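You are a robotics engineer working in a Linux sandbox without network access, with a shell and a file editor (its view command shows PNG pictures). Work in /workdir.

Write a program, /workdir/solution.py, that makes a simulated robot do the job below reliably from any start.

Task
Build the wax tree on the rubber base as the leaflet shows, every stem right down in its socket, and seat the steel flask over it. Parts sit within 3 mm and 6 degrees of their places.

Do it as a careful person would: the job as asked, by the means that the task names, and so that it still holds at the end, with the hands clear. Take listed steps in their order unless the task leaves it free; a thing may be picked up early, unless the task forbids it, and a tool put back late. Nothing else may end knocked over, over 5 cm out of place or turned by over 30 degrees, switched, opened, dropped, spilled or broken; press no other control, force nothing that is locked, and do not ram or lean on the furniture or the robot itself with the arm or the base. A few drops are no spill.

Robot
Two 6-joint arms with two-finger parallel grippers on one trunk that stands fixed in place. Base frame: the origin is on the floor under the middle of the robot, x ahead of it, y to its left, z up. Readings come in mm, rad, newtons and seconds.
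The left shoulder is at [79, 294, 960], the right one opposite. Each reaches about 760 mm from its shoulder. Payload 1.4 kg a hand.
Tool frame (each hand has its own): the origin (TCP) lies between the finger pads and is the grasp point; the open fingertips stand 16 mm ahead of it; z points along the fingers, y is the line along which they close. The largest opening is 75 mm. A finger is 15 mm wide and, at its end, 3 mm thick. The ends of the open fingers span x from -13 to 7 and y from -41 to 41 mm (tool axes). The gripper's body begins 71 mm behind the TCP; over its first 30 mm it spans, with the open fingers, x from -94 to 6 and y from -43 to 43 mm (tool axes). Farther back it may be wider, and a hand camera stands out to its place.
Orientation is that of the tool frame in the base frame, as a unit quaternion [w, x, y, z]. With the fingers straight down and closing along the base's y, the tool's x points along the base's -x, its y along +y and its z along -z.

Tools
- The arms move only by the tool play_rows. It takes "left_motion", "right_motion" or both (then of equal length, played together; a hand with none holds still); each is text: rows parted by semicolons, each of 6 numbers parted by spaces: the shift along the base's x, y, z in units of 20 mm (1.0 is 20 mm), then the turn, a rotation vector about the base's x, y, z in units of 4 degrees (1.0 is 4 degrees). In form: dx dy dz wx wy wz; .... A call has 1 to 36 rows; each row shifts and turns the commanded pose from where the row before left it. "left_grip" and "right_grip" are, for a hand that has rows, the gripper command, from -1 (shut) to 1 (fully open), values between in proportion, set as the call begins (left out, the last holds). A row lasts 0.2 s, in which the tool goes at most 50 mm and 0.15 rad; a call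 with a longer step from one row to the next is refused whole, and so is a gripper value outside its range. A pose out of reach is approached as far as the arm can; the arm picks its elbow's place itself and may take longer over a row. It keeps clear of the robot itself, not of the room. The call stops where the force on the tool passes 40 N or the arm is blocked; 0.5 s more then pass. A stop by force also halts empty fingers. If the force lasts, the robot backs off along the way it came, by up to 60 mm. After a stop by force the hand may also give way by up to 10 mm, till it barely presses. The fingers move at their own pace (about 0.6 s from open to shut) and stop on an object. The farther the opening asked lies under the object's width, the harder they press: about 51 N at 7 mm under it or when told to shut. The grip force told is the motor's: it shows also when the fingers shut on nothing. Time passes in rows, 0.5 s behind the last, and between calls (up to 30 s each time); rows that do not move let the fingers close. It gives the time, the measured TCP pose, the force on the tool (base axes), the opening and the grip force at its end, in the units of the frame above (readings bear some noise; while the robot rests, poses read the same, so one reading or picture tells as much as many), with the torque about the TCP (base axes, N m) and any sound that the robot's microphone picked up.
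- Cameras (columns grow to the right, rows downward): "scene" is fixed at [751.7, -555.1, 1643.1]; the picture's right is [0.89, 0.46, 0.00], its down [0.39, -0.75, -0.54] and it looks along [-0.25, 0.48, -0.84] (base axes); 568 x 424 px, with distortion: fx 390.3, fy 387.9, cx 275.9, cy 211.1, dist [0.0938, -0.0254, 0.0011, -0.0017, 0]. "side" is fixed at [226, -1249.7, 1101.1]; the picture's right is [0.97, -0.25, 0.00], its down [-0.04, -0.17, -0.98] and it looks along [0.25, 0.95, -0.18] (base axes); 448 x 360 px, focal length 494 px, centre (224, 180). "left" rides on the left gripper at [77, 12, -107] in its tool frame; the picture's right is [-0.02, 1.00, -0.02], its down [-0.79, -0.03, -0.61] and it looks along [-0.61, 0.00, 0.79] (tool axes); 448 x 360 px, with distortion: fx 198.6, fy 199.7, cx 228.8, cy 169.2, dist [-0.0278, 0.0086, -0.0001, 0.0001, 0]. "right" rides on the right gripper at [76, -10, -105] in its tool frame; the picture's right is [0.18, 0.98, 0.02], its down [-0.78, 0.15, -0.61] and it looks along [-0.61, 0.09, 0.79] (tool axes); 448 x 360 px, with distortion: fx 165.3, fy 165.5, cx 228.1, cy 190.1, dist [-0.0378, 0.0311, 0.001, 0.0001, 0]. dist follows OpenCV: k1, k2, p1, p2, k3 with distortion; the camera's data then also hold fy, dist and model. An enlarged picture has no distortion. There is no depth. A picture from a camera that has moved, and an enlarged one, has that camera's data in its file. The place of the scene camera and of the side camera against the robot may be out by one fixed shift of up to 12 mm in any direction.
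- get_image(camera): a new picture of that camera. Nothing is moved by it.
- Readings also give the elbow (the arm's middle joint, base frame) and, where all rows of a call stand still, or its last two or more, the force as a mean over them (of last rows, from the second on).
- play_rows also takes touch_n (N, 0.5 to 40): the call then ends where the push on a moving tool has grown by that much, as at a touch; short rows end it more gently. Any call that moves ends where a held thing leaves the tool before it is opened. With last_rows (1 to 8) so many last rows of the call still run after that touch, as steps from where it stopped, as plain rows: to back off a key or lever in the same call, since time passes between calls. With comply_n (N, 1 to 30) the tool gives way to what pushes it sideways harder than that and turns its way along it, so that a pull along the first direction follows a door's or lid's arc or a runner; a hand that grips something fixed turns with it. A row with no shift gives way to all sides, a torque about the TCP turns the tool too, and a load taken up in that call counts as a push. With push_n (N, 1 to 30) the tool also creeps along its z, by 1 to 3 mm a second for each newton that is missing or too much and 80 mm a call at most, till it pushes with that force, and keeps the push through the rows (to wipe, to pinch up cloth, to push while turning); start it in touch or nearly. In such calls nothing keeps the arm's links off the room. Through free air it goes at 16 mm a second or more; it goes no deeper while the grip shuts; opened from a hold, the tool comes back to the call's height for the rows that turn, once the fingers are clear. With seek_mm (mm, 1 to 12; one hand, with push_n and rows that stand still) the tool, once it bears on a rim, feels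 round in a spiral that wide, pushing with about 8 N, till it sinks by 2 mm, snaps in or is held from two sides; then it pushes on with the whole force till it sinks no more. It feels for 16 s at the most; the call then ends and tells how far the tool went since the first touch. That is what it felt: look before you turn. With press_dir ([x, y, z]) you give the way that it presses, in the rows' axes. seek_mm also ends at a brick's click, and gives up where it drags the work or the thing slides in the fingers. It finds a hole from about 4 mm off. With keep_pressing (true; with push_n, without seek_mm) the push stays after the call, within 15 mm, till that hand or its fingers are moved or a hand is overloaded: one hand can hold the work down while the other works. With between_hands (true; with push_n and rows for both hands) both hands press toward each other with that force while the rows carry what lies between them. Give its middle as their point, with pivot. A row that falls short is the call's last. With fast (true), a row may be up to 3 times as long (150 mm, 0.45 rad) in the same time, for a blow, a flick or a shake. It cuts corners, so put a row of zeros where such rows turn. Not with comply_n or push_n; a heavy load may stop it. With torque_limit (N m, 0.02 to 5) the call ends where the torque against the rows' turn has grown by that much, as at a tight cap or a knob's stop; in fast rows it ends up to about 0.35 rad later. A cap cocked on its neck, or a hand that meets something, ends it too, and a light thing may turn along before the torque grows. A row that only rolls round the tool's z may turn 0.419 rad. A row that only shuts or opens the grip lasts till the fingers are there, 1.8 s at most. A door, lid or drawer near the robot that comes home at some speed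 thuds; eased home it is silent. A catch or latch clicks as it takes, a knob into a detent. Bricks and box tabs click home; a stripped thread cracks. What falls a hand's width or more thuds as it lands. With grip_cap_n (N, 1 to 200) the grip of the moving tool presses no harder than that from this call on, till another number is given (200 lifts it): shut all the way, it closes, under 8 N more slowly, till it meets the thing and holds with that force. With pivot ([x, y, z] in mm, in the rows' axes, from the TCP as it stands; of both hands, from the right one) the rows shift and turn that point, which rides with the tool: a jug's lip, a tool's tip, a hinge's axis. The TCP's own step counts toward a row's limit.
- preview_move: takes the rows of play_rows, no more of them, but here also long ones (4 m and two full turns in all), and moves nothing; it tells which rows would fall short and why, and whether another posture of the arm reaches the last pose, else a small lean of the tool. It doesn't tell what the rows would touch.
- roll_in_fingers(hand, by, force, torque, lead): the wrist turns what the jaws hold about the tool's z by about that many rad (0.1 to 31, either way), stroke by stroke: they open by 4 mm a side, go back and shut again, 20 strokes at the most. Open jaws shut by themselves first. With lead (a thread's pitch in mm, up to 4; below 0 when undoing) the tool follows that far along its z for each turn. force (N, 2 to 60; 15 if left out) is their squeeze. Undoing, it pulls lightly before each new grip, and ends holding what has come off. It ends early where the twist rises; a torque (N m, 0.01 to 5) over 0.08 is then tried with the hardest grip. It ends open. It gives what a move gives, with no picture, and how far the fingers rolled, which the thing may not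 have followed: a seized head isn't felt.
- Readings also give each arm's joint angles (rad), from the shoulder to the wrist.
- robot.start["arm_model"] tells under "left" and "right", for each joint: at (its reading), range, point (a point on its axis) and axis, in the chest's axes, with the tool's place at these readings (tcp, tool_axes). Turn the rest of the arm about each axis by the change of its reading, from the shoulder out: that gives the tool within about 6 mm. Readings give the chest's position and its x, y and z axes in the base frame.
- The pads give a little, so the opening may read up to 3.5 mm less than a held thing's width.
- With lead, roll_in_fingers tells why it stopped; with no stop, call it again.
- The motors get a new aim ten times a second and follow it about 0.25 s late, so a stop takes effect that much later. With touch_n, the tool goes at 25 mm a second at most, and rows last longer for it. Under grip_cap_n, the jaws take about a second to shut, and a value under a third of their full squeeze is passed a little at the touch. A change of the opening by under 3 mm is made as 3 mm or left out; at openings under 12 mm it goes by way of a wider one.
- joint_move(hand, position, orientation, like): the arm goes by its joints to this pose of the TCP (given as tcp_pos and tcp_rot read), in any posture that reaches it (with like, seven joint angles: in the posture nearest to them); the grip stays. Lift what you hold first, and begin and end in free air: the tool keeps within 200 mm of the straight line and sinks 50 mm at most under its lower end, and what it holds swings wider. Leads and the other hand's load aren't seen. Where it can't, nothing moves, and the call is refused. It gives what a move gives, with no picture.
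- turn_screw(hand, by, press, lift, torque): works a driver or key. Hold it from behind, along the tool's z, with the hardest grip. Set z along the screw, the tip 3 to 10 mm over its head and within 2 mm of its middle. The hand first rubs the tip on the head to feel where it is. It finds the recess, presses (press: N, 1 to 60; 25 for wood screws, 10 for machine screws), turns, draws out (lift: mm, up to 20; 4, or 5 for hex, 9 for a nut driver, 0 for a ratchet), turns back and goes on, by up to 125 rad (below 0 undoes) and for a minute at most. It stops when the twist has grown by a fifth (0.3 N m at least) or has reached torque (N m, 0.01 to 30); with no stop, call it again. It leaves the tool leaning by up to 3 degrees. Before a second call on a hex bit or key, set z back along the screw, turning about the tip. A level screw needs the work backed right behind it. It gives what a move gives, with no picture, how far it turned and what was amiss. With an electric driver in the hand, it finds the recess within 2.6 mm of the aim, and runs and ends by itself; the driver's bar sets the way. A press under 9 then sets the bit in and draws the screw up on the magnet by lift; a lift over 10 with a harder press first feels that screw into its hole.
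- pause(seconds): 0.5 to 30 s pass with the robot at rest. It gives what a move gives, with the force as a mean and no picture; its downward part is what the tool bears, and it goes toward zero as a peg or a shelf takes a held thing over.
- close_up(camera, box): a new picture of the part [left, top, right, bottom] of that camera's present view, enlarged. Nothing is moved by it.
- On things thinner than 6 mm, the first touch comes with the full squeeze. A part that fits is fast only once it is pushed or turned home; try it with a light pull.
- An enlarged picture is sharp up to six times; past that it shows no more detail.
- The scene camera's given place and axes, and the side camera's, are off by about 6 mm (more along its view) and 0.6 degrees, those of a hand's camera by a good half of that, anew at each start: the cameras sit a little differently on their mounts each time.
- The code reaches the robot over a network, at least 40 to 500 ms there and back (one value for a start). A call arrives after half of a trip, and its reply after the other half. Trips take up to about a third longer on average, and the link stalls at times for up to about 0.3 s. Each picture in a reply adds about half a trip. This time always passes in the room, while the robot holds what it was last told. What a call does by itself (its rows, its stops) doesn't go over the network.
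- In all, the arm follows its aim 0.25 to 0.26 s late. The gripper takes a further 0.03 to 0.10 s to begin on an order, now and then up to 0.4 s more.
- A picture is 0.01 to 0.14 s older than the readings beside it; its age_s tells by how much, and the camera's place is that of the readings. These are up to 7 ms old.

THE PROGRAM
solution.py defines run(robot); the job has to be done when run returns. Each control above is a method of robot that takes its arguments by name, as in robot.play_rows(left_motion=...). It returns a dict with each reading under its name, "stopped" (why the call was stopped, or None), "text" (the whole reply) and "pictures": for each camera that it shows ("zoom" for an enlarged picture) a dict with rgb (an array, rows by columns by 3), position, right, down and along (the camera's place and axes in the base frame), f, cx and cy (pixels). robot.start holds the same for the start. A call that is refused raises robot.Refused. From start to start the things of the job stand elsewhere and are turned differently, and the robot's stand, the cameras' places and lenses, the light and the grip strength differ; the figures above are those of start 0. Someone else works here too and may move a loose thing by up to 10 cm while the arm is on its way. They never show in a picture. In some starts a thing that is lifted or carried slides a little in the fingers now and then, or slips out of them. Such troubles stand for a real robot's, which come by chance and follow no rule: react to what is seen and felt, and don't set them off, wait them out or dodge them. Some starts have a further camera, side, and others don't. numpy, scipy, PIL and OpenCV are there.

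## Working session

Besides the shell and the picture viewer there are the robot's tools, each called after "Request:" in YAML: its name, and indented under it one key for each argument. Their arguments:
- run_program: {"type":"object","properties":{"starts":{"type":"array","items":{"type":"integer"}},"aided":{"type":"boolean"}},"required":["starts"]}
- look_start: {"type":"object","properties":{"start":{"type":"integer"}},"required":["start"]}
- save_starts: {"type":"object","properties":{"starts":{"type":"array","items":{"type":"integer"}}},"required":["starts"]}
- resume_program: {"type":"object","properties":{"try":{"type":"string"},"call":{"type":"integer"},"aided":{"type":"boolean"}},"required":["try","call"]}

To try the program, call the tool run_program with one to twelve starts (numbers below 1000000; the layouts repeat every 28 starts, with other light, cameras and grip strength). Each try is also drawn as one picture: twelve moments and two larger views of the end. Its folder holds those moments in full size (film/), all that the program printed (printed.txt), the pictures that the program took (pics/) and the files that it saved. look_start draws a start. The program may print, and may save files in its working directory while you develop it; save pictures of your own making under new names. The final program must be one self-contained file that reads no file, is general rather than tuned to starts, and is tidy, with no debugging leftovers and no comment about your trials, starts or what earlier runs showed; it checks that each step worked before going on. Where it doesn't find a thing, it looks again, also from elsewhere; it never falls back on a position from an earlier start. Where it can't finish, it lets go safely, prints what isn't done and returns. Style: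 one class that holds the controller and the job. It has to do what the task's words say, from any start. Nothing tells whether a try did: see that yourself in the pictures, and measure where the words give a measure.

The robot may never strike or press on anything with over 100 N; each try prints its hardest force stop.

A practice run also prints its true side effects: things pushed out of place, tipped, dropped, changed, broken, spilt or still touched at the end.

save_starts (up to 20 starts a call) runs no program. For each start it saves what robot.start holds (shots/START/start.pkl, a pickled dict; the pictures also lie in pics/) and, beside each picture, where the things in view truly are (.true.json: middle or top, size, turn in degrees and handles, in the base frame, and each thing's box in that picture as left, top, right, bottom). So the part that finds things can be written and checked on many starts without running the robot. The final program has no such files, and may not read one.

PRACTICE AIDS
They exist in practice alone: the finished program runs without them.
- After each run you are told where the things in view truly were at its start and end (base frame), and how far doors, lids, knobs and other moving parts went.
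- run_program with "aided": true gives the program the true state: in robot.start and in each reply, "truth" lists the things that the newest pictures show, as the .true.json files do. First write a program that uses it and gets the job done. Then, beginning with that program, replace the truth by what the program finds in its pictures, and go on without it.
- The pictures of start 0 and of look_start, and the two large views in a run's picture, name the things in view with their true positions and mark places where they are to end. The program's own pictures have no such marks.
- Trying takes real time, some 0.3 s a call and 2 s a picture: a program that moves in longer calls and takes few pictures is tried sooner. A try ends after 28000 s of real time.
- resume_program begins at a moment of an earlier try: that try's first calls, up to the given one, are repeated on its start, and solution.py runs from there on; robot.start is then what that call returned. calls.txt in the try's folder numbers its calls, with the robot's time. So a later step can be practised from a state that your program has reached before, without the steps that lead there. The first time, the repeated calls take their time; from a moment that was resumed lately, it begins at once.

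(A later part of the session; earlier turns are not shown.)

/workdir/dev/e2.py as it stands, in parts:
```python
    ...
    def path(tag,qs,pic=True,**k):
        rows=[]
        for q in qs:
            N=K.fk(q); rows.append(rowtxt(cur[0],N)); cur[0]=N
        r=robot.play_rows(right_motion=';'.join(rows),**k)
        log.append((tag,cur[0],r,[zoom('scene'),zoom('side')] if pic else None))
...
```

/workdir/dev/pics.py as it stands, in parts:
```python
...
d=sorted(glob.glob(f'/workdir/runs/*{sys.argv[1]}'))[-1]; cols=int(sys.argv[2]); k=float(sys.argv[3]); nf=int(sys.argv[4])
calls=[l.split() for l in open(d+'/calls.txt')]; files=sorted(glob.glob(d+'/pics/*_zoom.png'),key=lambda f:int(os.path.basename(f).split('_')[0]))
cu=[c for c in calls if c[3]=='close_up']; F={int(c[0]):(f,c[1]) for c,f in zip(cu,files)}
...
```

Request:
run_program:
  starts: [163,164,165,166,167,168,169,170,171,172]

```text
start 163: the program ran to its end; ended at 2149 s after 1230 calls; force stops 0; side effects: none; picture: runs/079_start163/film.png
truly, at the start (base frame, mm): rubber sprue base middle [426.0, -1.0, 757.0], turned 150.0 degrees; square wax sprue middle [467.0, -95.0, 814.0], turned 3.0 degrees; wax sprue hub middle [433.0, -342.0, 763.0], turned -168.0 degrees; signet ring pattern middle [294.0, 45.0, 750.0], turned 13.0 degrees; signet ring pattern middle [600.0, 168.0, 750.0], turned 15.0 degrees; signet ring pattern middle [589.0, 101.0, 750.0], turned 75.0 degrees; signet ring pattern middle [407.0, 419.0, 750.0], turned 47.0 degrees; wax sprue hub middle [407.0, -198.0, 763.0], turned 60.0 degrees; wide band pattern middle [486.0, 343.0, 771.0], turned -112.0 degrees; wide band pattern middle [539.0, 212.0, 771.0], turned -31.0 degrees; wide band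 pattern middle [487.0, 255.0, 771.0], turned -129.0 degrees; wide band pattern middle [487.0, 211.0, 771.0], turned 38.0 degrees; wax sprue hub middle [559.0, -2.0, 763.0], turned -142.0 degrees; solitaire pattern middle [538.0, 344.0, 771.0], turned 41.0 degrees; solitaire pattern middle [538.0, 300.0, 771.0], turned -99.0 degrees; solitaire pattern middle [539.0, 256.0, 771.0], turned -110.0 degrees
truly, at the end (base frame, mm): rubber sprue base middle [367.0, 7.0, 757.0], turned 133.0 degrees; square wax sprue middle [367.0, 7.0, 812.0], turned 44.0 degrees; wax sprue hub middle [367.0, 8.0, 853.0], turned -46.0 degrees; signet ring pattern middle [384.0, 23.0, 790.0], turned -137.0 degrees; signet ring pattern middle [352.0, 24.0, 790.0], turned 133.0 degrees; signet ring pattern middle [351.0, -8.0, 790.0], turned -137.0 degrees; signet ring pattern middle [383.0, -9.0, 790.0], turned 133.0 degrees; wax sprue hub middle [367.0, 7.0, 819.0], turned 44.0 degrees; wide band pattern middle [352.0, -8.0, 823.0], turned 44.0 degrees; wide band pattern middle [383.0, 22.0, 823.0], turned 44.0 degrees; wide band pattern middle [352.0, 23.0, 823.0], turned 134.0 degrees; wide band pattern middle [382.0, -8.0, 823.0], turned -46.0 degrees; wax sprue hub middle [367.0, 7.0, 785.0], turned -137.0 degrees; solitaire pattern middle [382.0, -9.0, 857.0], turned -46.0 degrees; solitaire pattern middle [383.0, 23.0, 857.0], turned 44.0 degrees; solitaire pattern middle [352.0, 24.0, 857.0], turned -46.0 degrees
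Setback: the left hand did not get hold of the signet ring.
Setback: the left hand did not get hold of the signet ring.
Setback: the signet ring is not where it was.
The tree is built and the flask is seated.

start 164: the program ran to its end; ended at 2289 s after 1435 calls; force stops 0; side effects: none; picture: runs/079_start164/film.png
truly, at the start (base frame, mm): rubber sprue base middle [480.0, -136.0, 752.0], turned -91.0 degrees; square wax sprue middle [362.0, -334.0, 810.0], turned 92.0 degrees; wax sprue hub middle [379.0, -74.0, 758.0], turned -30.0 degrees; signet ring pattern middle [340.0, 144.0, 745.0], turned -17.0 degrees; signet ring pattern middle [553.0, 203.0, 745.0], turned -20.0 degrees; signet ring pattern middle [615.0, 92.0, 745.0], turned -68.0 degrees; signet ring pattern middle [379.0, -190.0, 745.0], turned -2.0 degrees; wax sprue hub middle [301.0, -194.0, 758.0], turned 142.0 degrees; wide band pattern middle [503.0, -6.0, 766.0], turned 85.0 degrees; wide band pattern middle [501.0, 126.0, 766.0], turned -64.0 degrees; wide band pattern middle [450.0, 82.0, 766.0], turned 122.0 degrees; wide band pattern middle [450.0, 38.0, 766.0], turned 9.0 degrees; wax sprue hub middle [244.0, -46.0, 758.0], turned 130.0 degrees; solitaire pattern middle [451.0, -6.0, 766.0], turned 34.0 degrees; solitaire pattern middle [502.0, 82.0, 766.0], turned -124.0 degrees; solitaire pattern middle [502.0, 38.0, 766.0], turned -31.0 degrees
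truly, at the end (base frame, mm): rubber sprue base middle [478.0, -139.0, 752.0], turned -91.0 degrees; square wax sprue middle [477.0, -139.0, 808.0], turned 179.0 degrees; wax sprue hub middle [478.0, -139.0, 780.0], turned -91.0 degrees; signet ring pattern middle [455.0, -139.0, 785.0], turned -1.0 degrees; signet ring pattern middle [477.0, -162.0, 785.0], turned -91.0 degrees; signet ring pattern middle [500.0, -139.0, 785.0], turned 179.0 degrees; signet ring pattern middle [478.0, -117.0, 785.0], turned 89.0 degrees; wax sprue hub middle [478.0, -139.0, 814.0], turned 179.0 degrees; wide band pattern middle [477.0, -161.0, 818.0], turned 89.0 degrees; wide band pattern middle [478.0, -117.0, 818.0], turned -91.0 degrees; wide band pattern middle [499.0, -140.0, 818.0], turned -1.0 degrees; wide band pattern middle [456.0, -139.0, 818.0], turned -1.0 degrees; wax sprue hub middle [478.0, -139.0, 848.0], turned 179.0 degrees; solitaire pattern middle [477.0, -161.0, 852.0], turned -91.0 degrees; solitaire pattern middle [500.0, -139.0, 852.0], turned 179.0 degrees; solitaire pattern middle [478.0, -117.0, 852.0], turned 89.0 degrees
Setback: the right arm was stopped: stopped in row 9 (right hand): the held thing left the tool; the commanded pose is now the measured one.
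Setback: the right arm was stopped: stopped in row 11 (right hand): the held thing left the tool; the commanded pose is now the measured one.
Setback: the solitaire does not go in.
Setback: the left arm was stopped: row 1 (row 1: the arm can't take that pose from this posture; short by 10.0 mm and 0.035 rad).
Setback: the solitaire is not where it was.
The tree is built and the flask is seated.

start 165: the program ran to its end; ended at 1987 s after 1100 calls; force stops 0; side effects: none; picture: runs/079_start165/film.png
truly, at the start (base frame, mm): rubber sprue base middle [355.0, -221.0, 741.0], turned -30.0 degrees; square wax sprue middle [408.0, -343.0, 799.0], turned 123.0 degrees; wax sprue hub middle [498.0, -280.0, 747.0], turned -58.0 degrees; signet ring pattern middle [345.0, 199.0, 734.0], turned 90.0 degrees; signet ring pattern middle [489.0, -104.0, 734.0], turned -41.0 degrees; signet ring pattern middle [657.0, 42.0, 734.0], turned -63.0 degrees; signet ring pattern middle [501.0, -164.0, 734.0], turned -116.0 degrees; wax sprue hub middle [337.0, -44.0, 747.0], turned -2.0 degrees; wide band pattern middle [525.0, 41.0, 755.0], turned 113.0 degrees; wide band pattern middle [473.0, 43.0, 755.0], turned 157.0 degrees; wide band pattern middle [472.0, -1.0, 755.0], turned 136.0 degrees; wide band pattern middle [522.0, -47.0, 755.0], turned 79.0 degrees; wax sprue hub middle [265.0, -257.0, 747.0], turned 111.0 degrees; solitaire pattern middle [527.0, 85.0, 756.0], turned -145.0 degrees; solitaire pattern middle [524.0, -3.0, 756.0], turned 103.0 degrees; solitaire pattern middle [475.0, 87.0, 756.0], turned -104.0 degrees
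truly, at the end (base frame, mm): rubber sprue base middle [332.0, 87.0, 741.0], turned -121.0 degrees; square wax sprue middle [332.0, 87.0, 797.0], turned -121.0 degrees; wax sprue hub middle [332.0, 87.0, 769.0], turned 59.0 degrees; signet ring pattern middle [344.0, 106.0, 774.0], turned -121.0 degrees; signet ring pattern middle [352.0, 75.0, 774.0], turned -31.0 degrees; signet ring pattern middle [321.0, 67.0, 774.0], turned 59.0 degrees; wax sprue hub middle [332.0, 87.0, 803.0], turned -31.0 degrees; wide band pattern middle [321.0, 68.0, 807.0], turned 59.0 degrees; wide band pattern middle [344.0, 105.0, 807.0], turned -121.0 degrees; wide band pattern middle [351.0, 75.0, 807.0], turned 149.0 degrees; wide band pattern middle [314.0, 98.0, 807.0], turned 149.0 degrees; wax sprue hub middle [333.0, 87.0, 837.0], turned 59.0 degrees; solitaire pattern middle [322.0, 68.0, 841.0], turned 59.0 degrees; solitaire pattern middle [352.0, 75.0, 841.0], turned 149.0 degrees; solitaire pattern middle [344.0, 106.0, 841.0], turned 59.0 degrees; solitaire pattern middle [314.0, 98.0, 841.0], turned 149.0 degrees
Setback: the signet ring is not where it was.
Setback: the left arm does not reach that far.
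Setback: no hand could take the signet ring.
The tree is built and the flask is seated.

start 166: the program ran to its end; ended at 1799 s after 1174 calls; force stops 0; side effects: none; picture: runs/079_start166/film.png
truly, at the start (base frame, mm): rubber sprue base middle [442.0, -29.0, 757.0], turned 97.0 degrees; square wax sprue middle [462.0, -168.0, 814.0], turned 80.0 degrees; wax sprue hub middle [414.0, 75.0, 763.0], turned 180.0 degrees; signet ring pattern middle [582.0, 100.0, 749.0], turned -13.0 degrees; signet ring pattern middle [606.0, 196.0, 749.0], turned 46.0 degrees; signet ring pattern middle [361.0, 167.0, 749.0], turned 56.0 degrees; signet ring pattern middle [284.0, -154.0, 749.0], turned 114.0 degrees; wax sprue hub middle [279.0, -46.0, 763.0], turned 158.0 degrees; wide band pattern middle [449.0, 217.0, 771.0], turned -88.0 degrees; wide band pattern middle [499.0, 231.0, 771.0], turned -164.0 degrees; wide band pattern middle [437.0, 259.0, 771.0], turned -122.0 degrees; wide band pattern middle [461.0, 174.0, 771.0], turned 177.0 degrees; wax sprue hub middle [345.0, -206.0, 763.0], turned -157.0 degrees; solitaire pattern middle [474.0, 316.0, 771.0], turned 163.0 degrees; solitaire pattern middle [487.0, 274.0, 771.0], turned 83.0 degrees; solitaire pattern middle [424.0, 301.0, 771.0], turned 130.0 degrees
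truly, at the end (base frame, mm): rubber sprue base middle [361.0, -12.0, 757.0], turned 43.0 degrees; square wax sprue middle [361.0, -12.0, 812.0], turned 133.0 degrees; wax sprue hub middle [361.0, -13.0, 785.0], turned 133.0 degrees; signet ring pattern middle [377.0, 3.0, 790.0], turned 43.0 degrees; signet ring pattern middle [376.0, -29.0, 790.0], turned -47.0 degrees; signet ring pattern middle [344.0, -28.0, 790.0], turned -137.0 degrees; signet ring pattern middle [346.0, 4.0, 790.0], turned 133.0 degrees; wax sprue hub middle [361.0, -12.0, 853.0], turned 134.0 degrees; wide band pattern middle [346.0, 3.0, 822.0], turned -47.0 degrees; wide band pattern middle [376.0, -29.0, 822.0], turned 133.0 degrees; wide band pattern middle [345.0, -27.0, 822.0], turned 43.0 degrees; wide band pattern middle [377.0, 2.0, 822.0], turned -137.0 degrees; wax sprue hub middle [361.0, -13.0, 819.0], turned -137.0 degrees; solitaire pattern middle [345.0, -28.0, 857.0], turned 44.0 degrees; solitaire pattern middle [345.0, 3.0, 857.0], turned 134.0 degrees; solitaire pattern middle [376.0, -28.0, 857.0], turned 134.0 degrees
Setback: the sprue sits badly.
Setback: the left hand did not get hold of the signet ring.
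The tree is built and the flask is seated.

start 167: the program ran to its end; ended at 1722 s after 1071 calls; force stops 0; side effects: none; picture: runs/079_start167/film.png
truly, at the start (base frame, mm): rubber sprue base middle [472.0, -73.0, 746.0], turned -81.0 degrees; square wax sprue middle [527.0, -272.0, 803.0], turned 75.0 degrees; wax sprue hub middle [366.0, -151.0, 752.0], turned -56.0 degrees; signet ring pattern middle [346.0, 201.0, 739.0], turned 47.0 degrees; signet ring pattern middle [622.0, 239.0, 739.0], turned -1.0 degrees; signet ring pattern middle [481.0, 247.0, 739.0], turned -156.0 degrees; signet ring pattern middle [351.0, -60.0, 739.0], turned -154.0 degrees; wax sprue hub middle [368.0, -361.0, 752.0], turned 39.0 degrees; wide band pattern middle [505.0, 178.0, 760.0], turned 134.0 degrees; wide band pattern middle [477.0, 80.0, 760.0], turned 152.0 degrees; wide band pattern middle [539.0, 50.0, 760.0], turned 124.0 degrees; wide band pattern middle [527.0, 93.0, 760.0], turned -43.0 degrees; wax sprue hub middle [473.0, -165.0, 752.0], turned 10.0 degrees; solitaire pattern middle [455.0, 165.0, 760.0], turned 76.0 degrees; solitaire pattern middle [516.0, 135.0, 760.0], turned -13.0 degrees; solitaire pattern middle [488.0, 37.0, 760.0], turned 21.0 degrees
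truly, at the end (base frame, mm): rubber sprue base middle [333.0, 35.0, 746.0], turned -48.0 degrees; square wax sprue middle [333.0, 35.0, 801.0], turned 132.0 degrees; wax sprue hub middle [333.0, 35.0, 808.0], turned 42.0 degrees; signet ring pattern middle [317.0, 20.0, 779.0], turned 42.0 degrees; signet ring pattern middle [318.0, 52.0, 779.0], turned 132.0 degrees; signet ring pattern middle [349.0, 18.0, 779.0], turned -48.0 degrees; signet ring pattern middle [350.0, 50.0, 779.0], turned -138.0 degrees; wax sprue hub middle [333.0, 35.0, 842.0], turned 43.0 degrees; wide band pattern middle [319.0, 52.0, 812.0], turned 132.0 degrees; wide band pattern middle [350.0, 50.0, 812.0], turned -138.0 degrees; wide band pattern middle [348.0, 19.0, 812.0], turned 132.0 degrees; wide band pattern middle [317.0, 21.0, 812.0], turned -138.0 degrees; wax sprue hub middle [333.0, 35.0, 774.0], turned 42.0 degrees; solitaire pattern middle [318.0, 52.0, 846.0], turned 133.0 degrees; solitaire pattern middle [317.0, 21.0, 846.0], turned -137.0 degrees; solitaire pattern middle [348.0, 19.0, 846.0], turned -47.0 degrees
Setback: no hand could take the solitaire.
Setback: the solitaire is not where it was.
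The tree is built and the flask is seated.

start 168: the program ran to its end; ended at 1952 s after 1190 calls; force stops 0; side effects: none; picture: runs/079_start168/film.png
truly, at the start (base frame, mm): rubber sprue base middle [458.0, 19.0, 744.0], turned -106.0 degrees; square wax sprue middle [542.0, -74.0, 801.0], turned 93.0 degrees; wax sprue hub middle [531.0, -158.0, 750.0], turned 113.0 degrees; signet ring pattern middle [249.0, 382.0, 736.0], turned 129.0 degrees; signet ring pattern middle [417.0, 430.0, 738.0], turned 3.0 degrees; signet ring pattern middle [333.0, 99.0, 736.0], turned 76.0 degrees; signet ring pattern middle [341.0, -24.0, 736.0], turned -8.0 degrees; wax sprue hub middle [341.0, -138.0, 750.0], turned -5.0 degrees; wide band pattern middle [297.0, 285.0, 757.0], turned -68.0 degrees; wide band pattern middle [309.0, 243.0, 757.0], turned 44.0 degrees; wide band pattern middle [321.0, 201.0, 757.0], turned 176.0 degrees; wide band pattern middle [333.0, 158.0, 757.0], turned -156.0 degrees; wax sprue hub middle [457.0, -334.0, 750.0], turned 121.0 degrees; solitaire pattern middle [347.0, 299.0, 758.0], turned 48.0 degrees; solitaire pattern middle [359.0, 257.0, 758.0], turned 117.0 degrees; solitaire pattern middle [371.0, 215.0, 758.0], turned -77.0 degrees
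truly, at the end (base frame, mm): rubber sprue base middle [450.0, 63.0, 744.0], turned 57.0 degrees; square wax sprue middle [450.0, 63.0, 799.0], turned 146.0 degrees; wax sprue hub middle [450.0, 63.0, 772.0], turned 147.0 degrees; signet ring pattern middle [431.0, 75.0, 777.0], turned -33.0 degrees; signet ring pattern middle [469.0, 50.0, 777.0], turned 147.0 degrees; signet ring pattern middle [438.0, 44.0, 777.0], turned -123.0 degrees; signet ring pattern middle [463.0, 82.0, 777.0], turned -123.0 degrees; wax sprue hub middle [450.0, 63.0, 806.0], turned 57.0 degrees; wide band pattern middle [468.0, 51.0, 809.0], turned -33.0 degrees; wide band pattern middle [462.0, 81.0, 809.0], turned 57.0 degrees; wide band pattern middle [432.0, 74.0, 809.0], turned 147.0 degrees; wide band pattern middle [438.0, 45.0, 809.0], turned 57.0 degrees; wax sprue hub middle [450.0, 63.0, 840.0], turned 146.0 degrees; solitaire pattern middle [432.0, 75.0, 844.0], turned -34.0 degrees; solitaire pattern middle [463.0, 82.0, 844.0], turned -124.0 degrees; solitaire pattern middle [469.0, 51.0, 844.0], turned -34.0 degrees
Setback: no hand could take the signet ring.
Setback: the signet ring is not where it was.
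The tree is built and the flask is seated.

start 169: the program ran to its end; ended at 1817 s after 1128 calls; force stops 0; side effects: none; picture: runs/079_start169/film.png
truly, at the start (base frame, mm): rubber sprue base middle [414.0, -59.0, 748.0], turned 90.0 degrees; square wax sprue middle [543.0, -147.0, 806.0], turned 130.0 degrees; wax sprue hub middle [264.0, -209.0, 754.0], turned -169.0 degrees; signet ring pattern middle [346.0, 114.0, 741.0], turned -33.0 degrees; signet ring pattern middle [268.0, -64.0, 741.0], turned 159.0 degrees; signet ring pattern middle [330.0, 184.0, 741.0], turned -87.0 degrees; signet ring pattern middle [256.0, 124.0, 741.0], turned -91.0 degrees; wax sprue hub middle [563.0, 9.0, 754.0], turned 32.0 degrees; wide band pattern middle [508.0, 177.0, 762.0], turned -25.0 degrees; wide band pattern middle [459.0, 194.0, 762.0], turned 6.0 degrees; wide band pattern middle [444.0, 153.0, 762.0], turned 168.0 degrees; wide band pattern middle [538.0, 260.0, 762.0], turned 94.0 degrees; wax sprue hub middle [343.0, -194.0, 754.0], turned 5.0 degrees; solitaire pattern middle [474.0, 236.0, 762.0], turned -85.0 degrees; solitaire pattern middle [523.0, 218.0, 762.0], turned 24.0 degrees; solitaire pattern middle [489.0, 277.0, 762.0], turned 118.0 degrees
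truly, at the end (base frame, mm): rubber sprue base middle [345.0, 29.0, 748.0], turned 130.0 degrees; square wax sprue middle [345.0, 29.0, 804.0], turned -140.0 degrees; signet ring pattern middle [330.0, 47.0, 781.0], turned 130.0 degrees; signet ring pattern middle [328.0, 15.0, 781.0], turned 40.0 degrees; signet ring pattern middle [360.0, 12.0, 781.0], turned -50.0 degrees; signet ring pattern middle [363.0, 44.0, 781.0], turned 40.0 degrees; wax sprue hub middle [345.0, 29.0, 776.0], turned 40.0 degrees; wide band pattern middle [359.0, 13.0, 814.0], turned -50.0 degrees; wide band pattern middle [362.0, 43.0, 814.0], turned 40.0 degrees; wide band pattern middle [329.0, 15.0, 814.0], turned 40.0 degrees; wide band pattern middle [331.0, 46.0, 814.0], turned -50.0 degrees; wax sprue hub middle [345.0, 29.0, 844.0], turned -140.0 degrees; solitaire pattern middle [331.0, 47.0, 848.0], turned -50.0 degrees; solitaire pattern middle [359.0, 12.0, 848.0], turned -50.0 degrees; solitaire pattern middle [362.0, 44.0, 848.0], turned -140.0 degrees; solitaire pattern middle [328.0, 15.0, 848.0], turned -140.0 degrees
The tree is built and the flask is seated.

start 170: the program ran to its end; ended at 2659 s after 2190 calls; force stops 0; side effects: none; picture: runs/079_start170/film.png
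truly, at the start (base frame, mm): rubber sprue base middle [491.0, -58.0, 747.0], turned 44.0 degrees; square wax sprue middle [620.0, -249.0, 804.0], turned -108.0 degrees; wax sprue hub middle [649.0, 3.0, 753.0], turned -36.0 degrees; signet ring pattern middle [397.0, 306.0, 740.0], turned 160.0 degrees; signet ring pattern middle [590.0, 218.0, 740.0], turned 3.0 degrees; signet ring pattern middle [687.0, 103.0, 740.0], turned 0.0 degrees; signet ring pattern middle [476.0, 301.0, 740.0], turned 61.0 degrees; wax sprue hub middle [507.0, -260.0, 753.0], turned 47.0 degrees; wide band pattern middle [487.0, 152.0, 761.0], turned -27.0 degrees; wide band pattern middle [536.0, 104.0, 761.0], turned -125.0 degrees; wide band pattern middle [484.0, 108.0, 761.0], turned 62.0 degrees; wide band pattern middle [481.0, 64.0, 761.0], turned -96.0 degrees; wax sprue hub middle [493.0, -410.0, 753.0], turned 162.0 degrees; solitaire pattern middle [543.0, 191.0, 761.0], turned -100.0 degrees; solitaire pattern middle [539.0, 148.0, 761.0], turned -82.0 degrees; solitaire pattern middle [491.0, 196.0, 761.0], turned 102.0 degrees
truly, at the end (base frame, mm): rubber sprue base middle [381.0, -23.0, 747.0], turned 48.0 degrees; square wax sprue middle [382.0, -23.0, 802.0], turned -42.0 degrees; wax sprue hub middle [382.0, -23.0, 843.0], turned -42.0 degrees; signet ring pattern middle [365.0, -7.0, 780.0], turned 138.0 degrees; signet ring pattern middle [399.0, -38.0, 780.0], turned -42.0 degrees; signet ring pattern middle [397.0, -6.0, 780.0], turned 48.0 degrees; signet ring pattern middle [367.0, -40.0, 780.0], turned 48.0 degrees; wax sprue hub middle [382.0, -23.0, 775.0], turned 48.0 degrees; wide band pattern middle [397.0, -6.0, 813.0], turned 48.0 degrees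; wide band pattern middle [368.0, -39.0, 813.0], turned 48.0 degrees; wide band pattern middle [366.0, -8.0, 813.0], turned 138.0 degrees; wide band pattern middle [398.0, -37.0, 813.0], turned 138.0 degrees; wax sprue hub middle [382.0, -23.0, 809.0], turned -132.0 degrees; solitaire pattern middle [365.0, -8.0, 847.0], turned -42.0 degrees; solitaire pattern middle [368.0, -39.0, 847.0], turned -129.0 degrees; solitaire pattern middle [397.0, -6.0, 847.0], turned -132.0 degrees
Setback: the signet ring is not where it was.
Setback: no hand could take the signet ring.
Setback: the signet ring is not where it was.
Setback: the signet ring is not where it was.
Setback: the signet ring is not where it was.
Setback: a signet ring was missing.
Setback: a signet ring was missing.
Setback: a signet ring was missing.
Setback: the signet ring is not where it was.
Setback: a signet ring was missing.
Setback: the signet ring is not where it was.
Setback: the signet ring is not where it was.
Setback: the left hand did not get hold of the signet ring.
The tree is built and the flask is seated.

start 171: the program ran to its end; ended at 1611 s after 1025 calls; force stops 0; side effects: none; picture: runs/079_start171/film.png
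truly, at the start (base frame, mm): rubber sprue base middle [406.0, 30.0, 755.0], turned 48.0 degrees; square wax sprue middle [607.0, 24.0, 812.0], turned -162.0 degrees; wax sprue hub middle [449.0, -194.0, 761.0], turned 88.0 degrees; signet ring pattern middle [590.0, 439.0, 748.0], turned 106.0 degrees; signet ring pattern middle [552.0, 125.0, 748.0], turned 33.0 degrees; signet ring pattern middle [601.0, 159.0, 748.0], turned -17.0 degrees; signet ring pattern middle [529.0, 48.0, 748.0], turned 85.0 degrees; wax sprue hub middle [474.0, -98.0, 761.0], turned 91.0 degrees; wide band pattern middle [357.0, 384.0, 769.0], turned -77.0 degrees; wide band pattern middle [380.0, 347.0, 769.0], turned -68.0 degrees; wide band pattern middle [471.0, 299.0, 769.0], turned -23.0 degrees; wide band pattern middle [426.0, 272.0, 769.0], turned -130.0 degrees; wax sprue hub middle [365.0, -75.0, 761.0], turned 19.0 degrees; solitaire pattern middle [402.0, 412.0, 769.0], turned -141.0 degrees; solitaire pattern middle [425.0, 374.0, 769.0], turned -5.0 degrees; solitaire pattern middle [448.0, 337.0, 769.0], turned -22.0 degrees
truly, at the end (base frame, mm): rubber sprue base middle [403.0, 29.0, 755.0], turned 48.0 degrees; square wax sprue middle [403.0, 29.0, 810.0], turned -131.0 degrees; wax sprue hub middle [403.0, 29.0, 851.0], turned 49.0 degrees; signet ring pattern middle [386.0, 44.0, 788.0], turned 138.0 degrees; signet ring pattern middle [388.0, 12.0, 788.0], turned 48.0 degrees; signet ring pattern middle [420.0, 14.0, 788.0], turned -42.0 degrees; signet ring pattern middle [418.0, 46.0, 788.0], turned -132.0 degrees; wax sprue hub middle [403.0, 29.0, 817.0], turned 48.0 degrees; wide band pattern middle [389.0, 12.0, 821.0], turned 48.0 degrees; wide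 band pattern middle [387.0, 43.0, 821.0], turned -42.0 degrees; wide band pattern middle [418.0, 45.0, 821.0], turned 48.0 degrees; wide band pattern middle [420.0, 14.0, 821.0], turned 138.0 degrees; wax sprue hub middle [403.0, 29.0, 783.0], turned -42.0 degrees; solitaire pattern middle [389.0, 12.0, 855.0], turned 49.0 degrees; solitaire pattern middle [418.0, 45.0, 855.0], turned 49.0 degrees; solitaire pattern middle [420.0, 14.0, 855.0], turned -41.0 degrees
Setback: the hub is not where it was.
The tree is built and the flask is seated.

start 172: the program ran to its end; ended at 1924 s after 1112 calls; force stops 0; side effects: none; picture: runs/079_start172/film.png
truly, at the start (base frame, mm): rubber sprue base middle [554.0, -222.0, 758.0], turned -176.0 degrees; square wax sprue middle [595.0, -310.0, 816.0], turned -159.0 degrees; wax sprue hub middle [372.0, -189.0, 764.0], turned 62.0 degrees; signet ring pattern middle [350.0, -25.0, 751.0], turned 141.0 degrees; signet ring pattern middle [450.0, -247.0, 751.0], turned -14.0 degrees; signet ring pattern middle [665.0, 71.0, 751.0], turned -136.0 degrees; signet ring pattern middle [460.0, -183.0, 751.0], turned -94.0 degrees; wax sprue hub middle [508.0, -353.0, 764.0], turned 150.0 degrees; wide band pattern middle [558.0, -53.0, 772.0], turned -11.0 degrees; wide band pattern middle [531.0, 45.0, 772.0], turned -170.0 degrees; wide band pattern middle [570.0, -11.0, 772.0], turned -107.0 degrees; wide band pattern middle [593.0, 74.0, 772.0], turned 33.0 degrees; wax sprue hub middle [645.0, -65.0, 764.0], turned 179.0 degrees; solitaire pattern middle [508.0, -39.0, 773.0], turned 158.0 degrees; solitaire pattern middle [520.0, 3.0, 773.0], turned 136.0 degrees; solitaire pattern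 middle [582.0, 32.0, 773.0], turned -101.0 degrees
truly, at the end (base frame, mm): rubber sprue base middle [370.0, 57.0, 758.0], turned -135.0 degrees; square wax sprue middle [371.0, 57.0, 814.0], turned 46.0 degrees; wax sprue hub middle [371.0, 57.0, 820.0], turned 45.0 degrees; signet ring pattern middle [387.0, 41.0, 791.0], turned -45.0 degrees; signet ring pattern middle [355.0, 41.0, 791.0], turned 45.0 degrees; signet ring pattern middle [355.0, 73.0, 791.0], turned 135.0 degrees; signet ring pattern middle [387.0, 73.0, 791.0], turned -135.0 degrees; wax sprue hub middle [371.0, 57.0, 786.0], turned -135.0 degrees; wide band pattern middle [355.0, 42.0, 824.0], turned 45.0 degrees; wide band pattern middle [386.0, 73.0, 824.0], turned -135.0 degrees; wide band pattern middle [386.0, 42.0, 824.0], turned 135.0 degrees; wide band pattern middle [355.0, 72.0, 824.0], turned 135.0 degrees; wax sprue hub middle [371.0, 57.0, 854.0], turned -134.0 degrees; solitaire pattern middle [387.0, 42.0, 858.0], turned 136.0 degrees; solitaire pattern middle [386.0, 73.0, 858.0], turned -134.0 degrees; solitaire pattern middle [355.0, 72.0, 858.0], turned -44.0 degrees
The tree is built and the flask is seated.
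```

```bash
cd /workdir; python3 - <<'EOF'
import cv2,glob,numpy as np,os
ends=[];tops=[]
for d in sorted(glob.glob('runs/079_start*')):
    im=cv2.imread(sorted(glob.glob(d+'/film/*.png'))[-1]); h,w=im.shape[:2]
    im=cv2.resize(im[int(.1*h):int(.8*h),int(.2*w):int(.75*w)],(300,240),interpolation=cv2.INTER_CUBIC); cv2.putText(im,d[-3:],(4,18),0,.6,(0,255,255),2)
    files=sorted(glob.glob(d+'/pics/*_zoom.png'),key=lambda f:int(os.path.basename(f).split('_')[0]))
    ends.append(np.vstack([im]+[cv2.resize(cv2.imread(f),(300,240),interpolation=cv2.INTER_AREA) for f in files[-2:]]))
cv2.imwrite('v/a.png',np.vstack([np.hstack(ends[i:i+5]) for i in (0,5)]))
d='runs/079_start165'; files=sorted(glob.glob(d+'/pics/*_zoom.png'),key=lambda f:int(os.path.basename(f).split('_')[0]))[-45:]
sel=[]
for f in files:
    im=cv2.imread(f).astype(int); g=((im[...,1]>1.5*im[...,2]+8)&(im[...,1]>1.3*im[...,0])).mean()
    if g>0.004: sel.append(f)
print(sel[-8:])
t=[cv2.convertScaleAbs(cv2.resize(cv2.imread(f),(360,290),interpolation=cv2.INTER_AREA),alpha=1.4) for f in sel[-12:]]; t+=[0*t[0]]*(12-len(t))
cv2.imwrite('v/b.png',np.vstack([np.hstack(t[i:i+4]) for i in (0,4,8)]))
EOF
```

```text
['runs/079_start165/pics/1090_zoom.png', 'runs/079_start165/pics/1092_zoom.png', 'runs/079_start165/pics/1094_zoom.png', 'runs/079_start165/pics/1096_zoom.png', 'runs/079_start165/pics/1099_zoom.png', 'runs/079_start165/pics/1101_zoom.png', 'runs/079_start165/pics/1129_zoom.png', 'runs/079_start165/pics/1132_zoom.png']
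```

View /workdir/v/a.png

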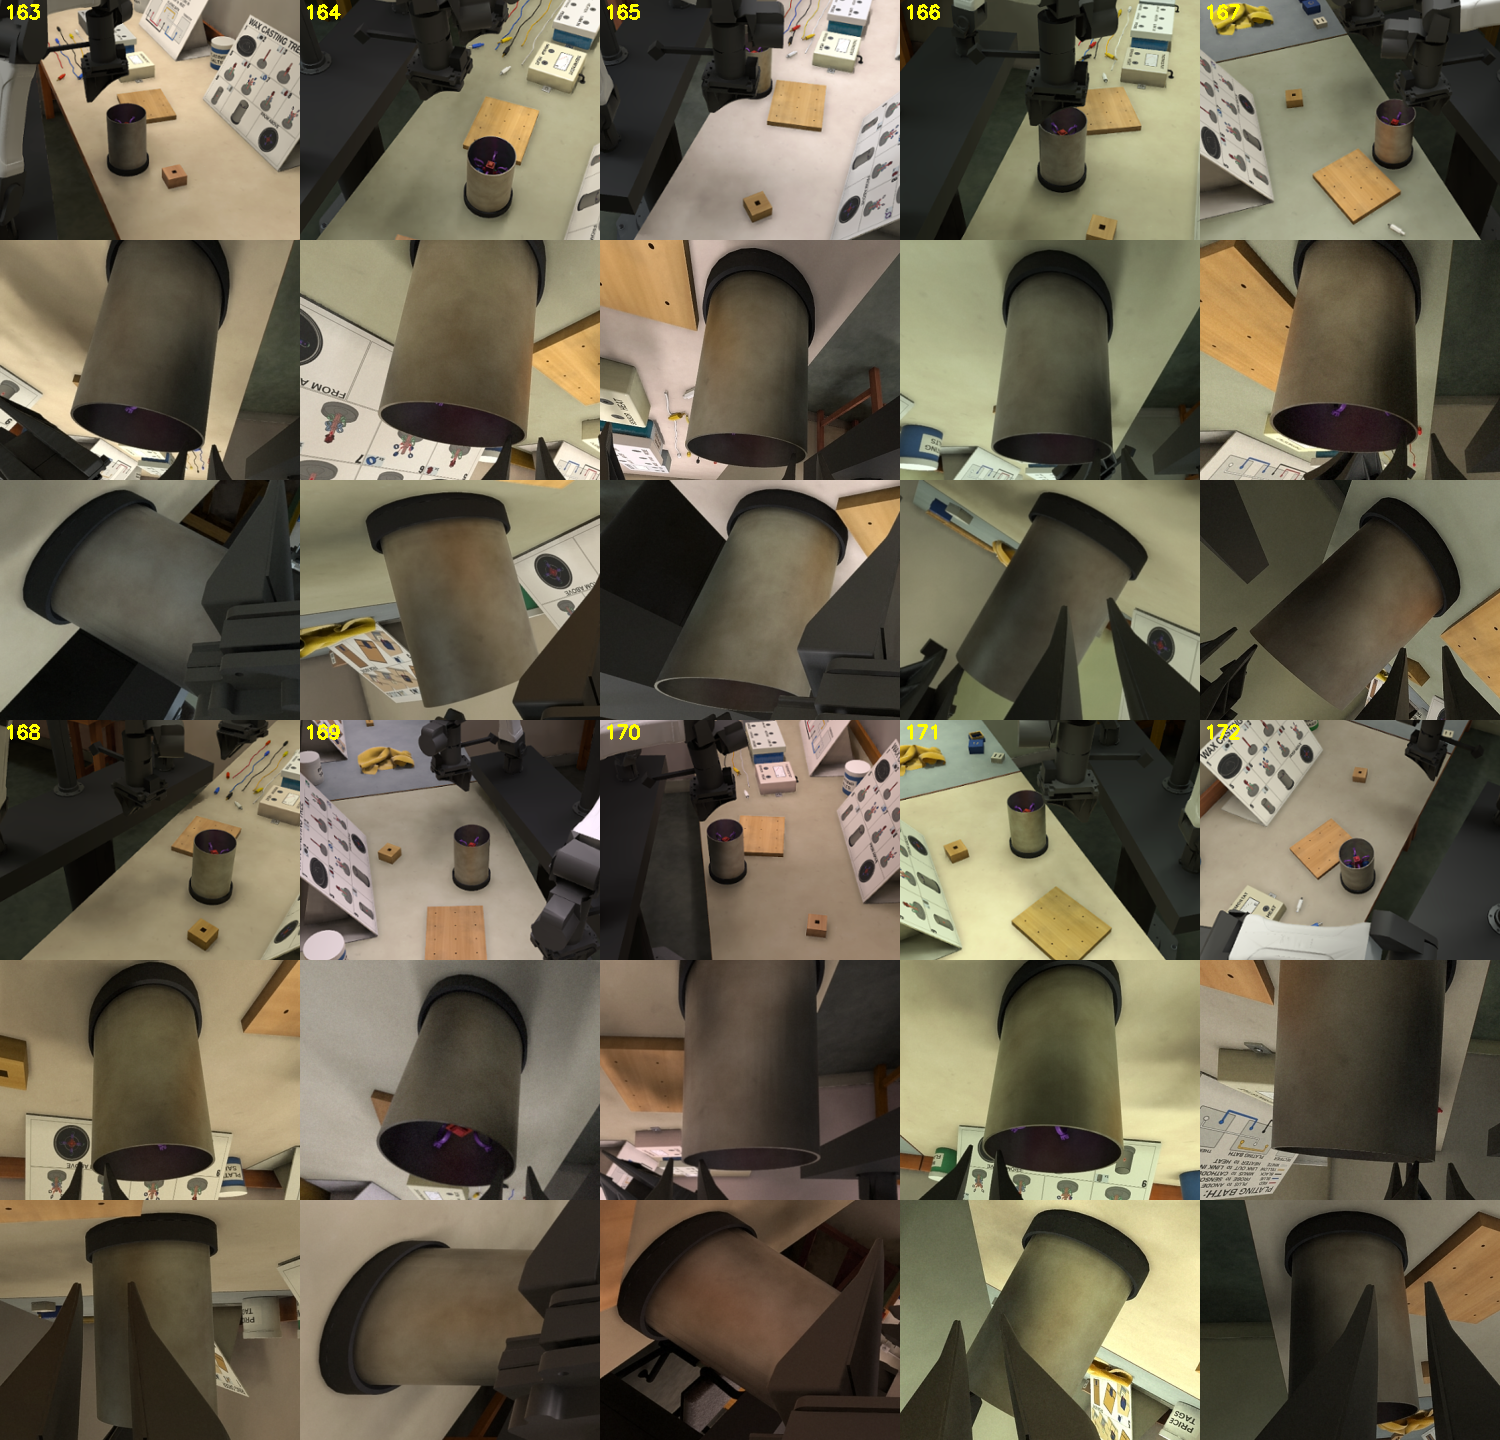

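View /workdir/v/b.png

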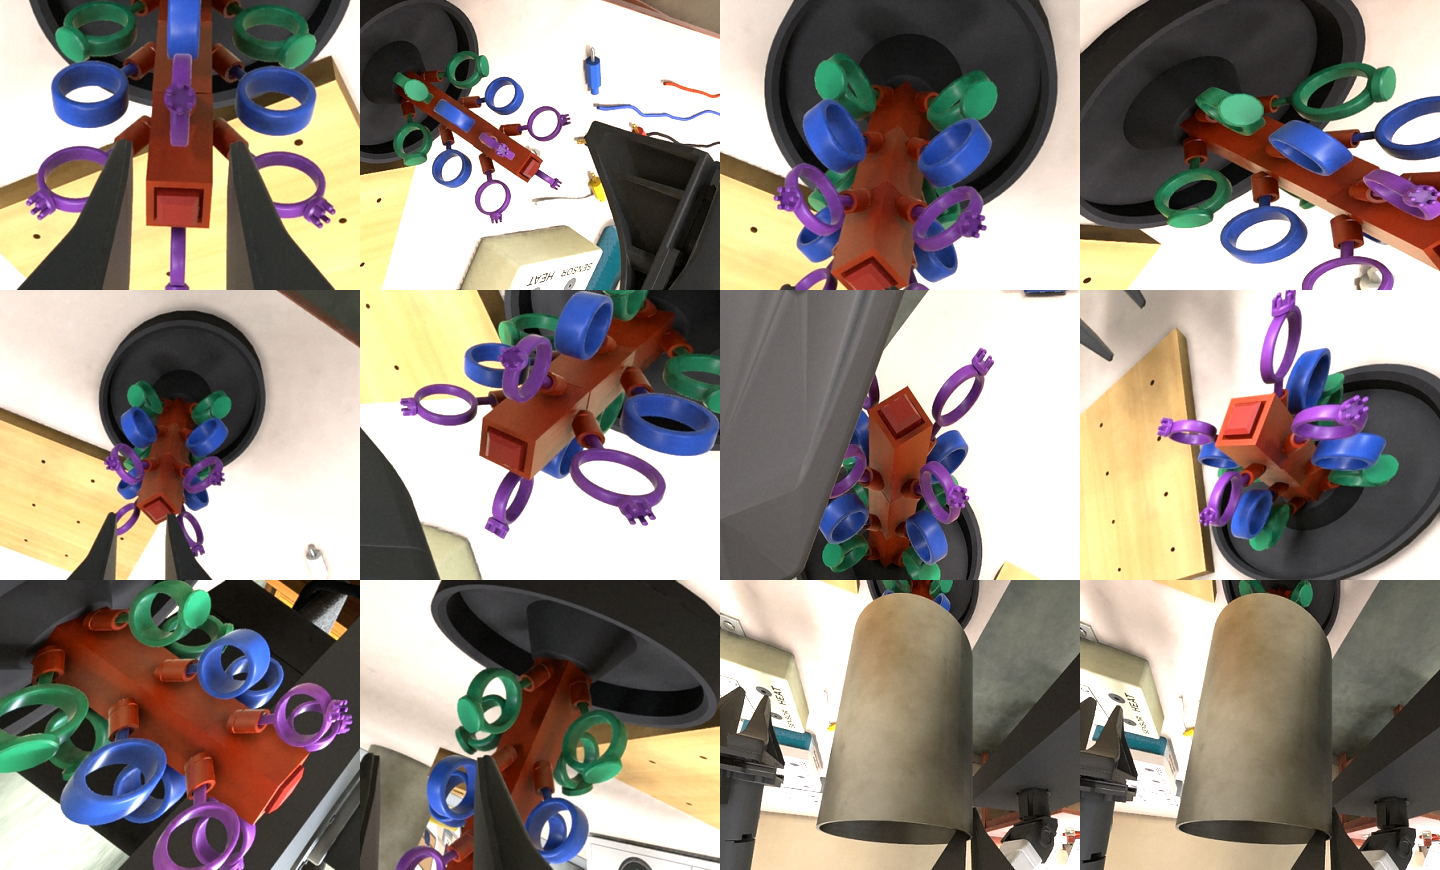

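```bash
cd /workdir && cmp solution.py final_079.py && cmp solution.py runs/079_start172/solution.py && echo same; python3 - <<'EOF'
import cv2,glob,numpy as np,os
t=[]
def F(d): return sorted(glob.glob(d+'/pics/*_zoom.png'),key=lambda f:int(os.path.basename(f).split('_')[0]))
for d in sorted(glob.glob('runs/079_start*')):
    c=[]
    for k,f in enumerate(F(d)[-48:]):
        im=cv2.resize(cv2.imread(f),(300,240),interpolation=cv2.INTER_AREA); b,g,r=np.moveaxis(im.astype(int),2,0)
        m=((b>1.5*g+4)&(r>1.25*g+2)).astype(np.uint8); n,_,s,_=cv2.connectedComponentsWithStats(m)
        big=(s[1:,4]>120).sum(); c.append((min(big,4),k,im))
    c.sort(key=lambda x:x[:2]); im=cv2.convertScaleAbs(np.vstack([c[-1][2],c[-2][2]]),alpha=1.3); cv2.putText(im,d[-3:],(4,18),0,.6,(0,255,255),2); t.append(im)
cv2.imwrite('v/b.png',np.vstack([np.hstack(t[i:i+5]) for i in (0,5)]))
for s in (164,170):
    L=[l.split() for l in open(f'runs/079_start{s}/calls.txt')]; run=0; out=[]
    for l in L:
        if l[3]=='close_up': run+=1
        else:
            if run>9: out.append((int(l[0])-run,run))
            run=0
    print(s,[l[0] for l in L if l[3]=='joint_move'],out)
EOF
```

```text
same
164 ['694', '856', '1202'] [(1, 42), (695, 24), (857, 18)]
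170 [] [(1, 35), (43, 11), (68, 10), (295, 31), (492, 21), (516, 24), (544, 31), (579, 52), (649, 30), (683, 52), (736, 13), (751, 11), (764, 15), (781, 13), (795, 23), (822, 52), (875, 14), (902, 14), (918, 10), (929, 23), (956, 52), (1009, 12), (1023, 12), (1037, 16), (1054, 13), (1072, 25), (1101, 36), (1141, 27), (1173, 56), (1230, 12), (1244, 11), (1257, 14), (1273, 14), (1301, 17), (1323, 37), (1363, 10)]
```

View /workdir/v/b.png

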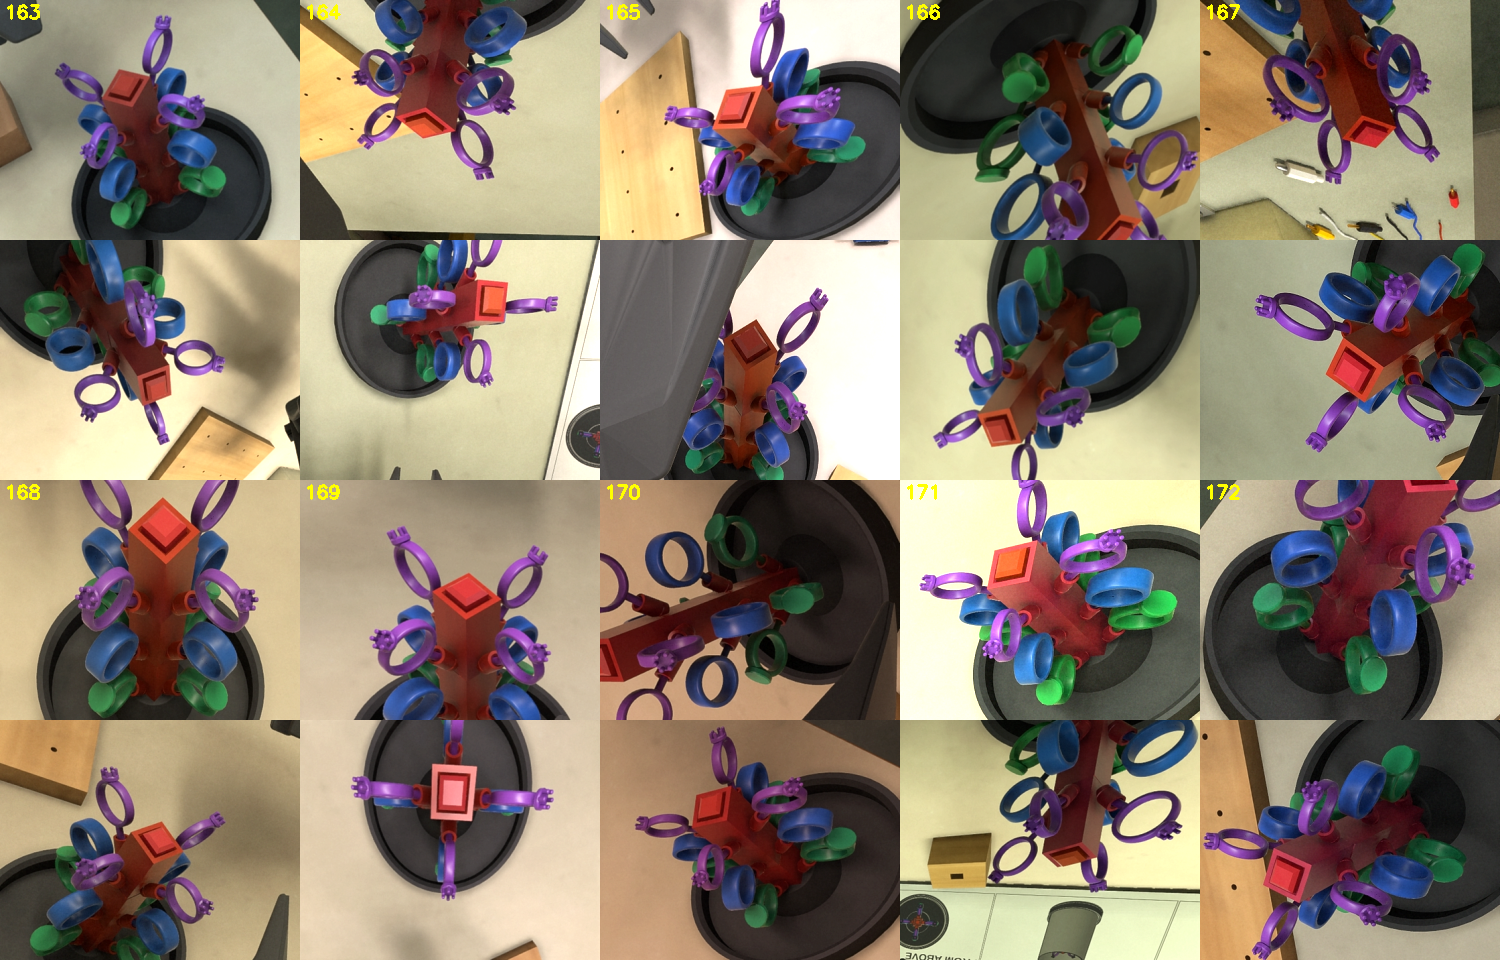

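```bash
cd /workdir && python3 - <<'EOF'
import subprocess
L={int(l.split()[0]):l.split()[3] for l in open('/workdir/runs/079_start170/calls.txt')}
want=[295,296,297,298,492,493,494,495,516,517,518,519,544,545,546,547,1072,1073,1074,1075,1301,1302,1303,1304,1323,1324,1325,1326,1363,1364,1365,1366]
subprocess.run(['python3','dev/pics.py','079_start170','8','0.41','1']+[str(n) for n in want if L[n]=='close_up'])
EOF
grep -n "def tint" -A16 src/c_vision.py | cut -c1-170; grep -n "def view_of" -A16 src/c_vision.py | cut -c1-170
```

```text
/workdir/runs/079_start170 32 1534 1534
20:def tint(view, colour):
21-    """How much each pixel looks like a wax colour: above 0 where it does."""
22-    if colour not in view.tints:
23-        r, g, b = np.moveaxis(np.log(view.image + 12), 2, 0)
24-        view.tints[colour] = {"red": lambda: r - g - np.maximum(0.26 + 0.8 * (b - g), np.clip(0.23 + 0.7 * (g - b), 0.3, 0.52)),
25-                              "green": lambda: np.minimum(g - r - 0.3, 2 * (g - b)),
26-                              "blue": lambda: np.minimum(np.minimum(b - g - 0.12, b - r - 0.35), 2 * (g - r)),
27-                              "purple": lambda: np.minimum(b - g - 0.15, 2 * (r - g))}[colour]()
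28-    return view.tints[colour]
29-
30-
31-def pixels(view, points):
32-    """Where points, given in the camera's frame, show in the picture."""
33-    return view.f * points[..., :2] / np.maximum(points[..., 2:], 1.0) + view.centre
34-
35-
36-def in_view(view, points, border=0.0):
11:def view_of(picture, camera, scale=1):
12-    lens = lens_of(picture)
13-    rgb = cv2.resize(picture["rgb"], None, fx=scale, fy=scale, interpolation=cv2.INTER_AREA if scale < 1 else cv2.INTER_LINEAR)
14-    return Record(f=scale * lens.f, centre=scale * (lens.centre + 0.5) - 0.5, size=np.array(rgb.shape[1::-1]),
15-                  image=cv2.GaussianBlur(rgb.astype(np.float32), (0, 0), 0.7),
16-                  rgb=rgb,  # DEV
17-                  picture=picture, camera=camera, tints={}, fields={})
18-
19-
20-def tint(view, colour):
21-    """How much each pixel looks like a wax colour: above 0 where it does."""
22-    if colour not in view.tints:
23-        r, g, b = np.moveaxis(np.log(view.image + 12), 2, 0)
24-        view.tints[colour] = {"red": lambda: r - g - np.maximum(0.26 + 0.8 * (b - g), np.clip(0.23 + 0.7 * (g - b), 0.3, 0.52)),
25-                              "green": lambda: np.minimum(g - r - 0.3, 2 * (g - b)),
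26-                              "blue": lambda: np.minimum(np.minimum(b - g - 0.12, b - r - 0.35), 2 * (g - r)),
27-                              "purple": lambda: np.minimum(b - g - 0.15, 2 * (r - g))}[colour]()
```

View /workdir/v/a.png

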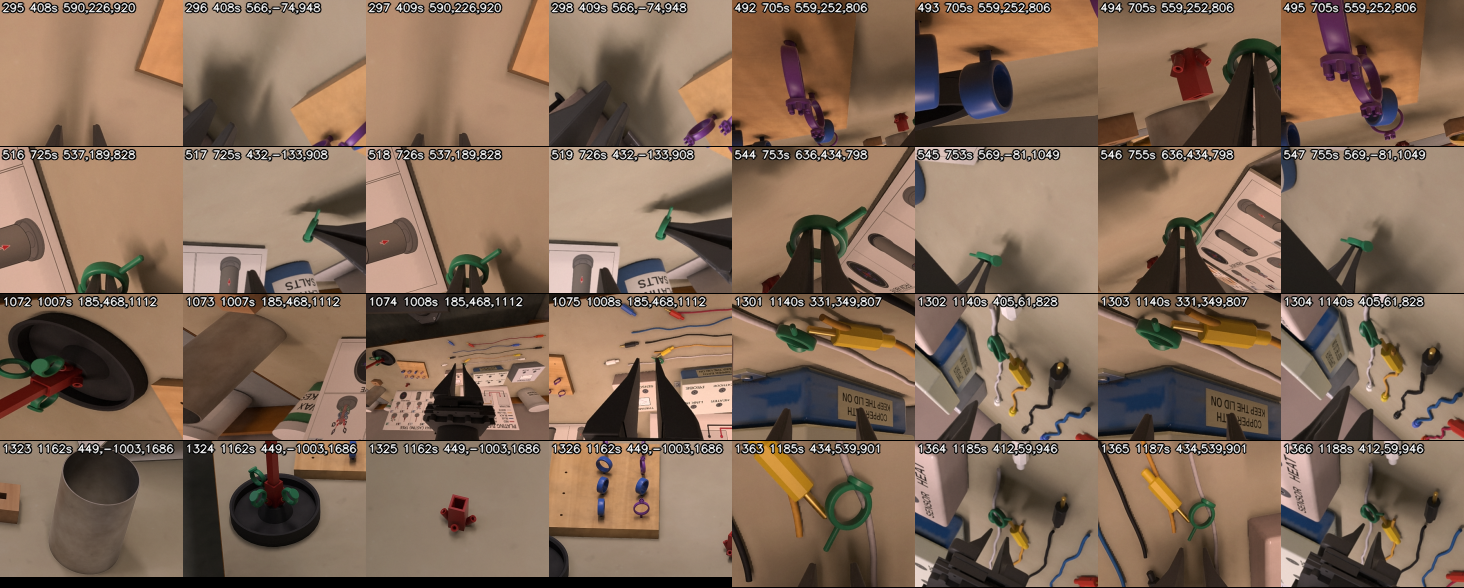

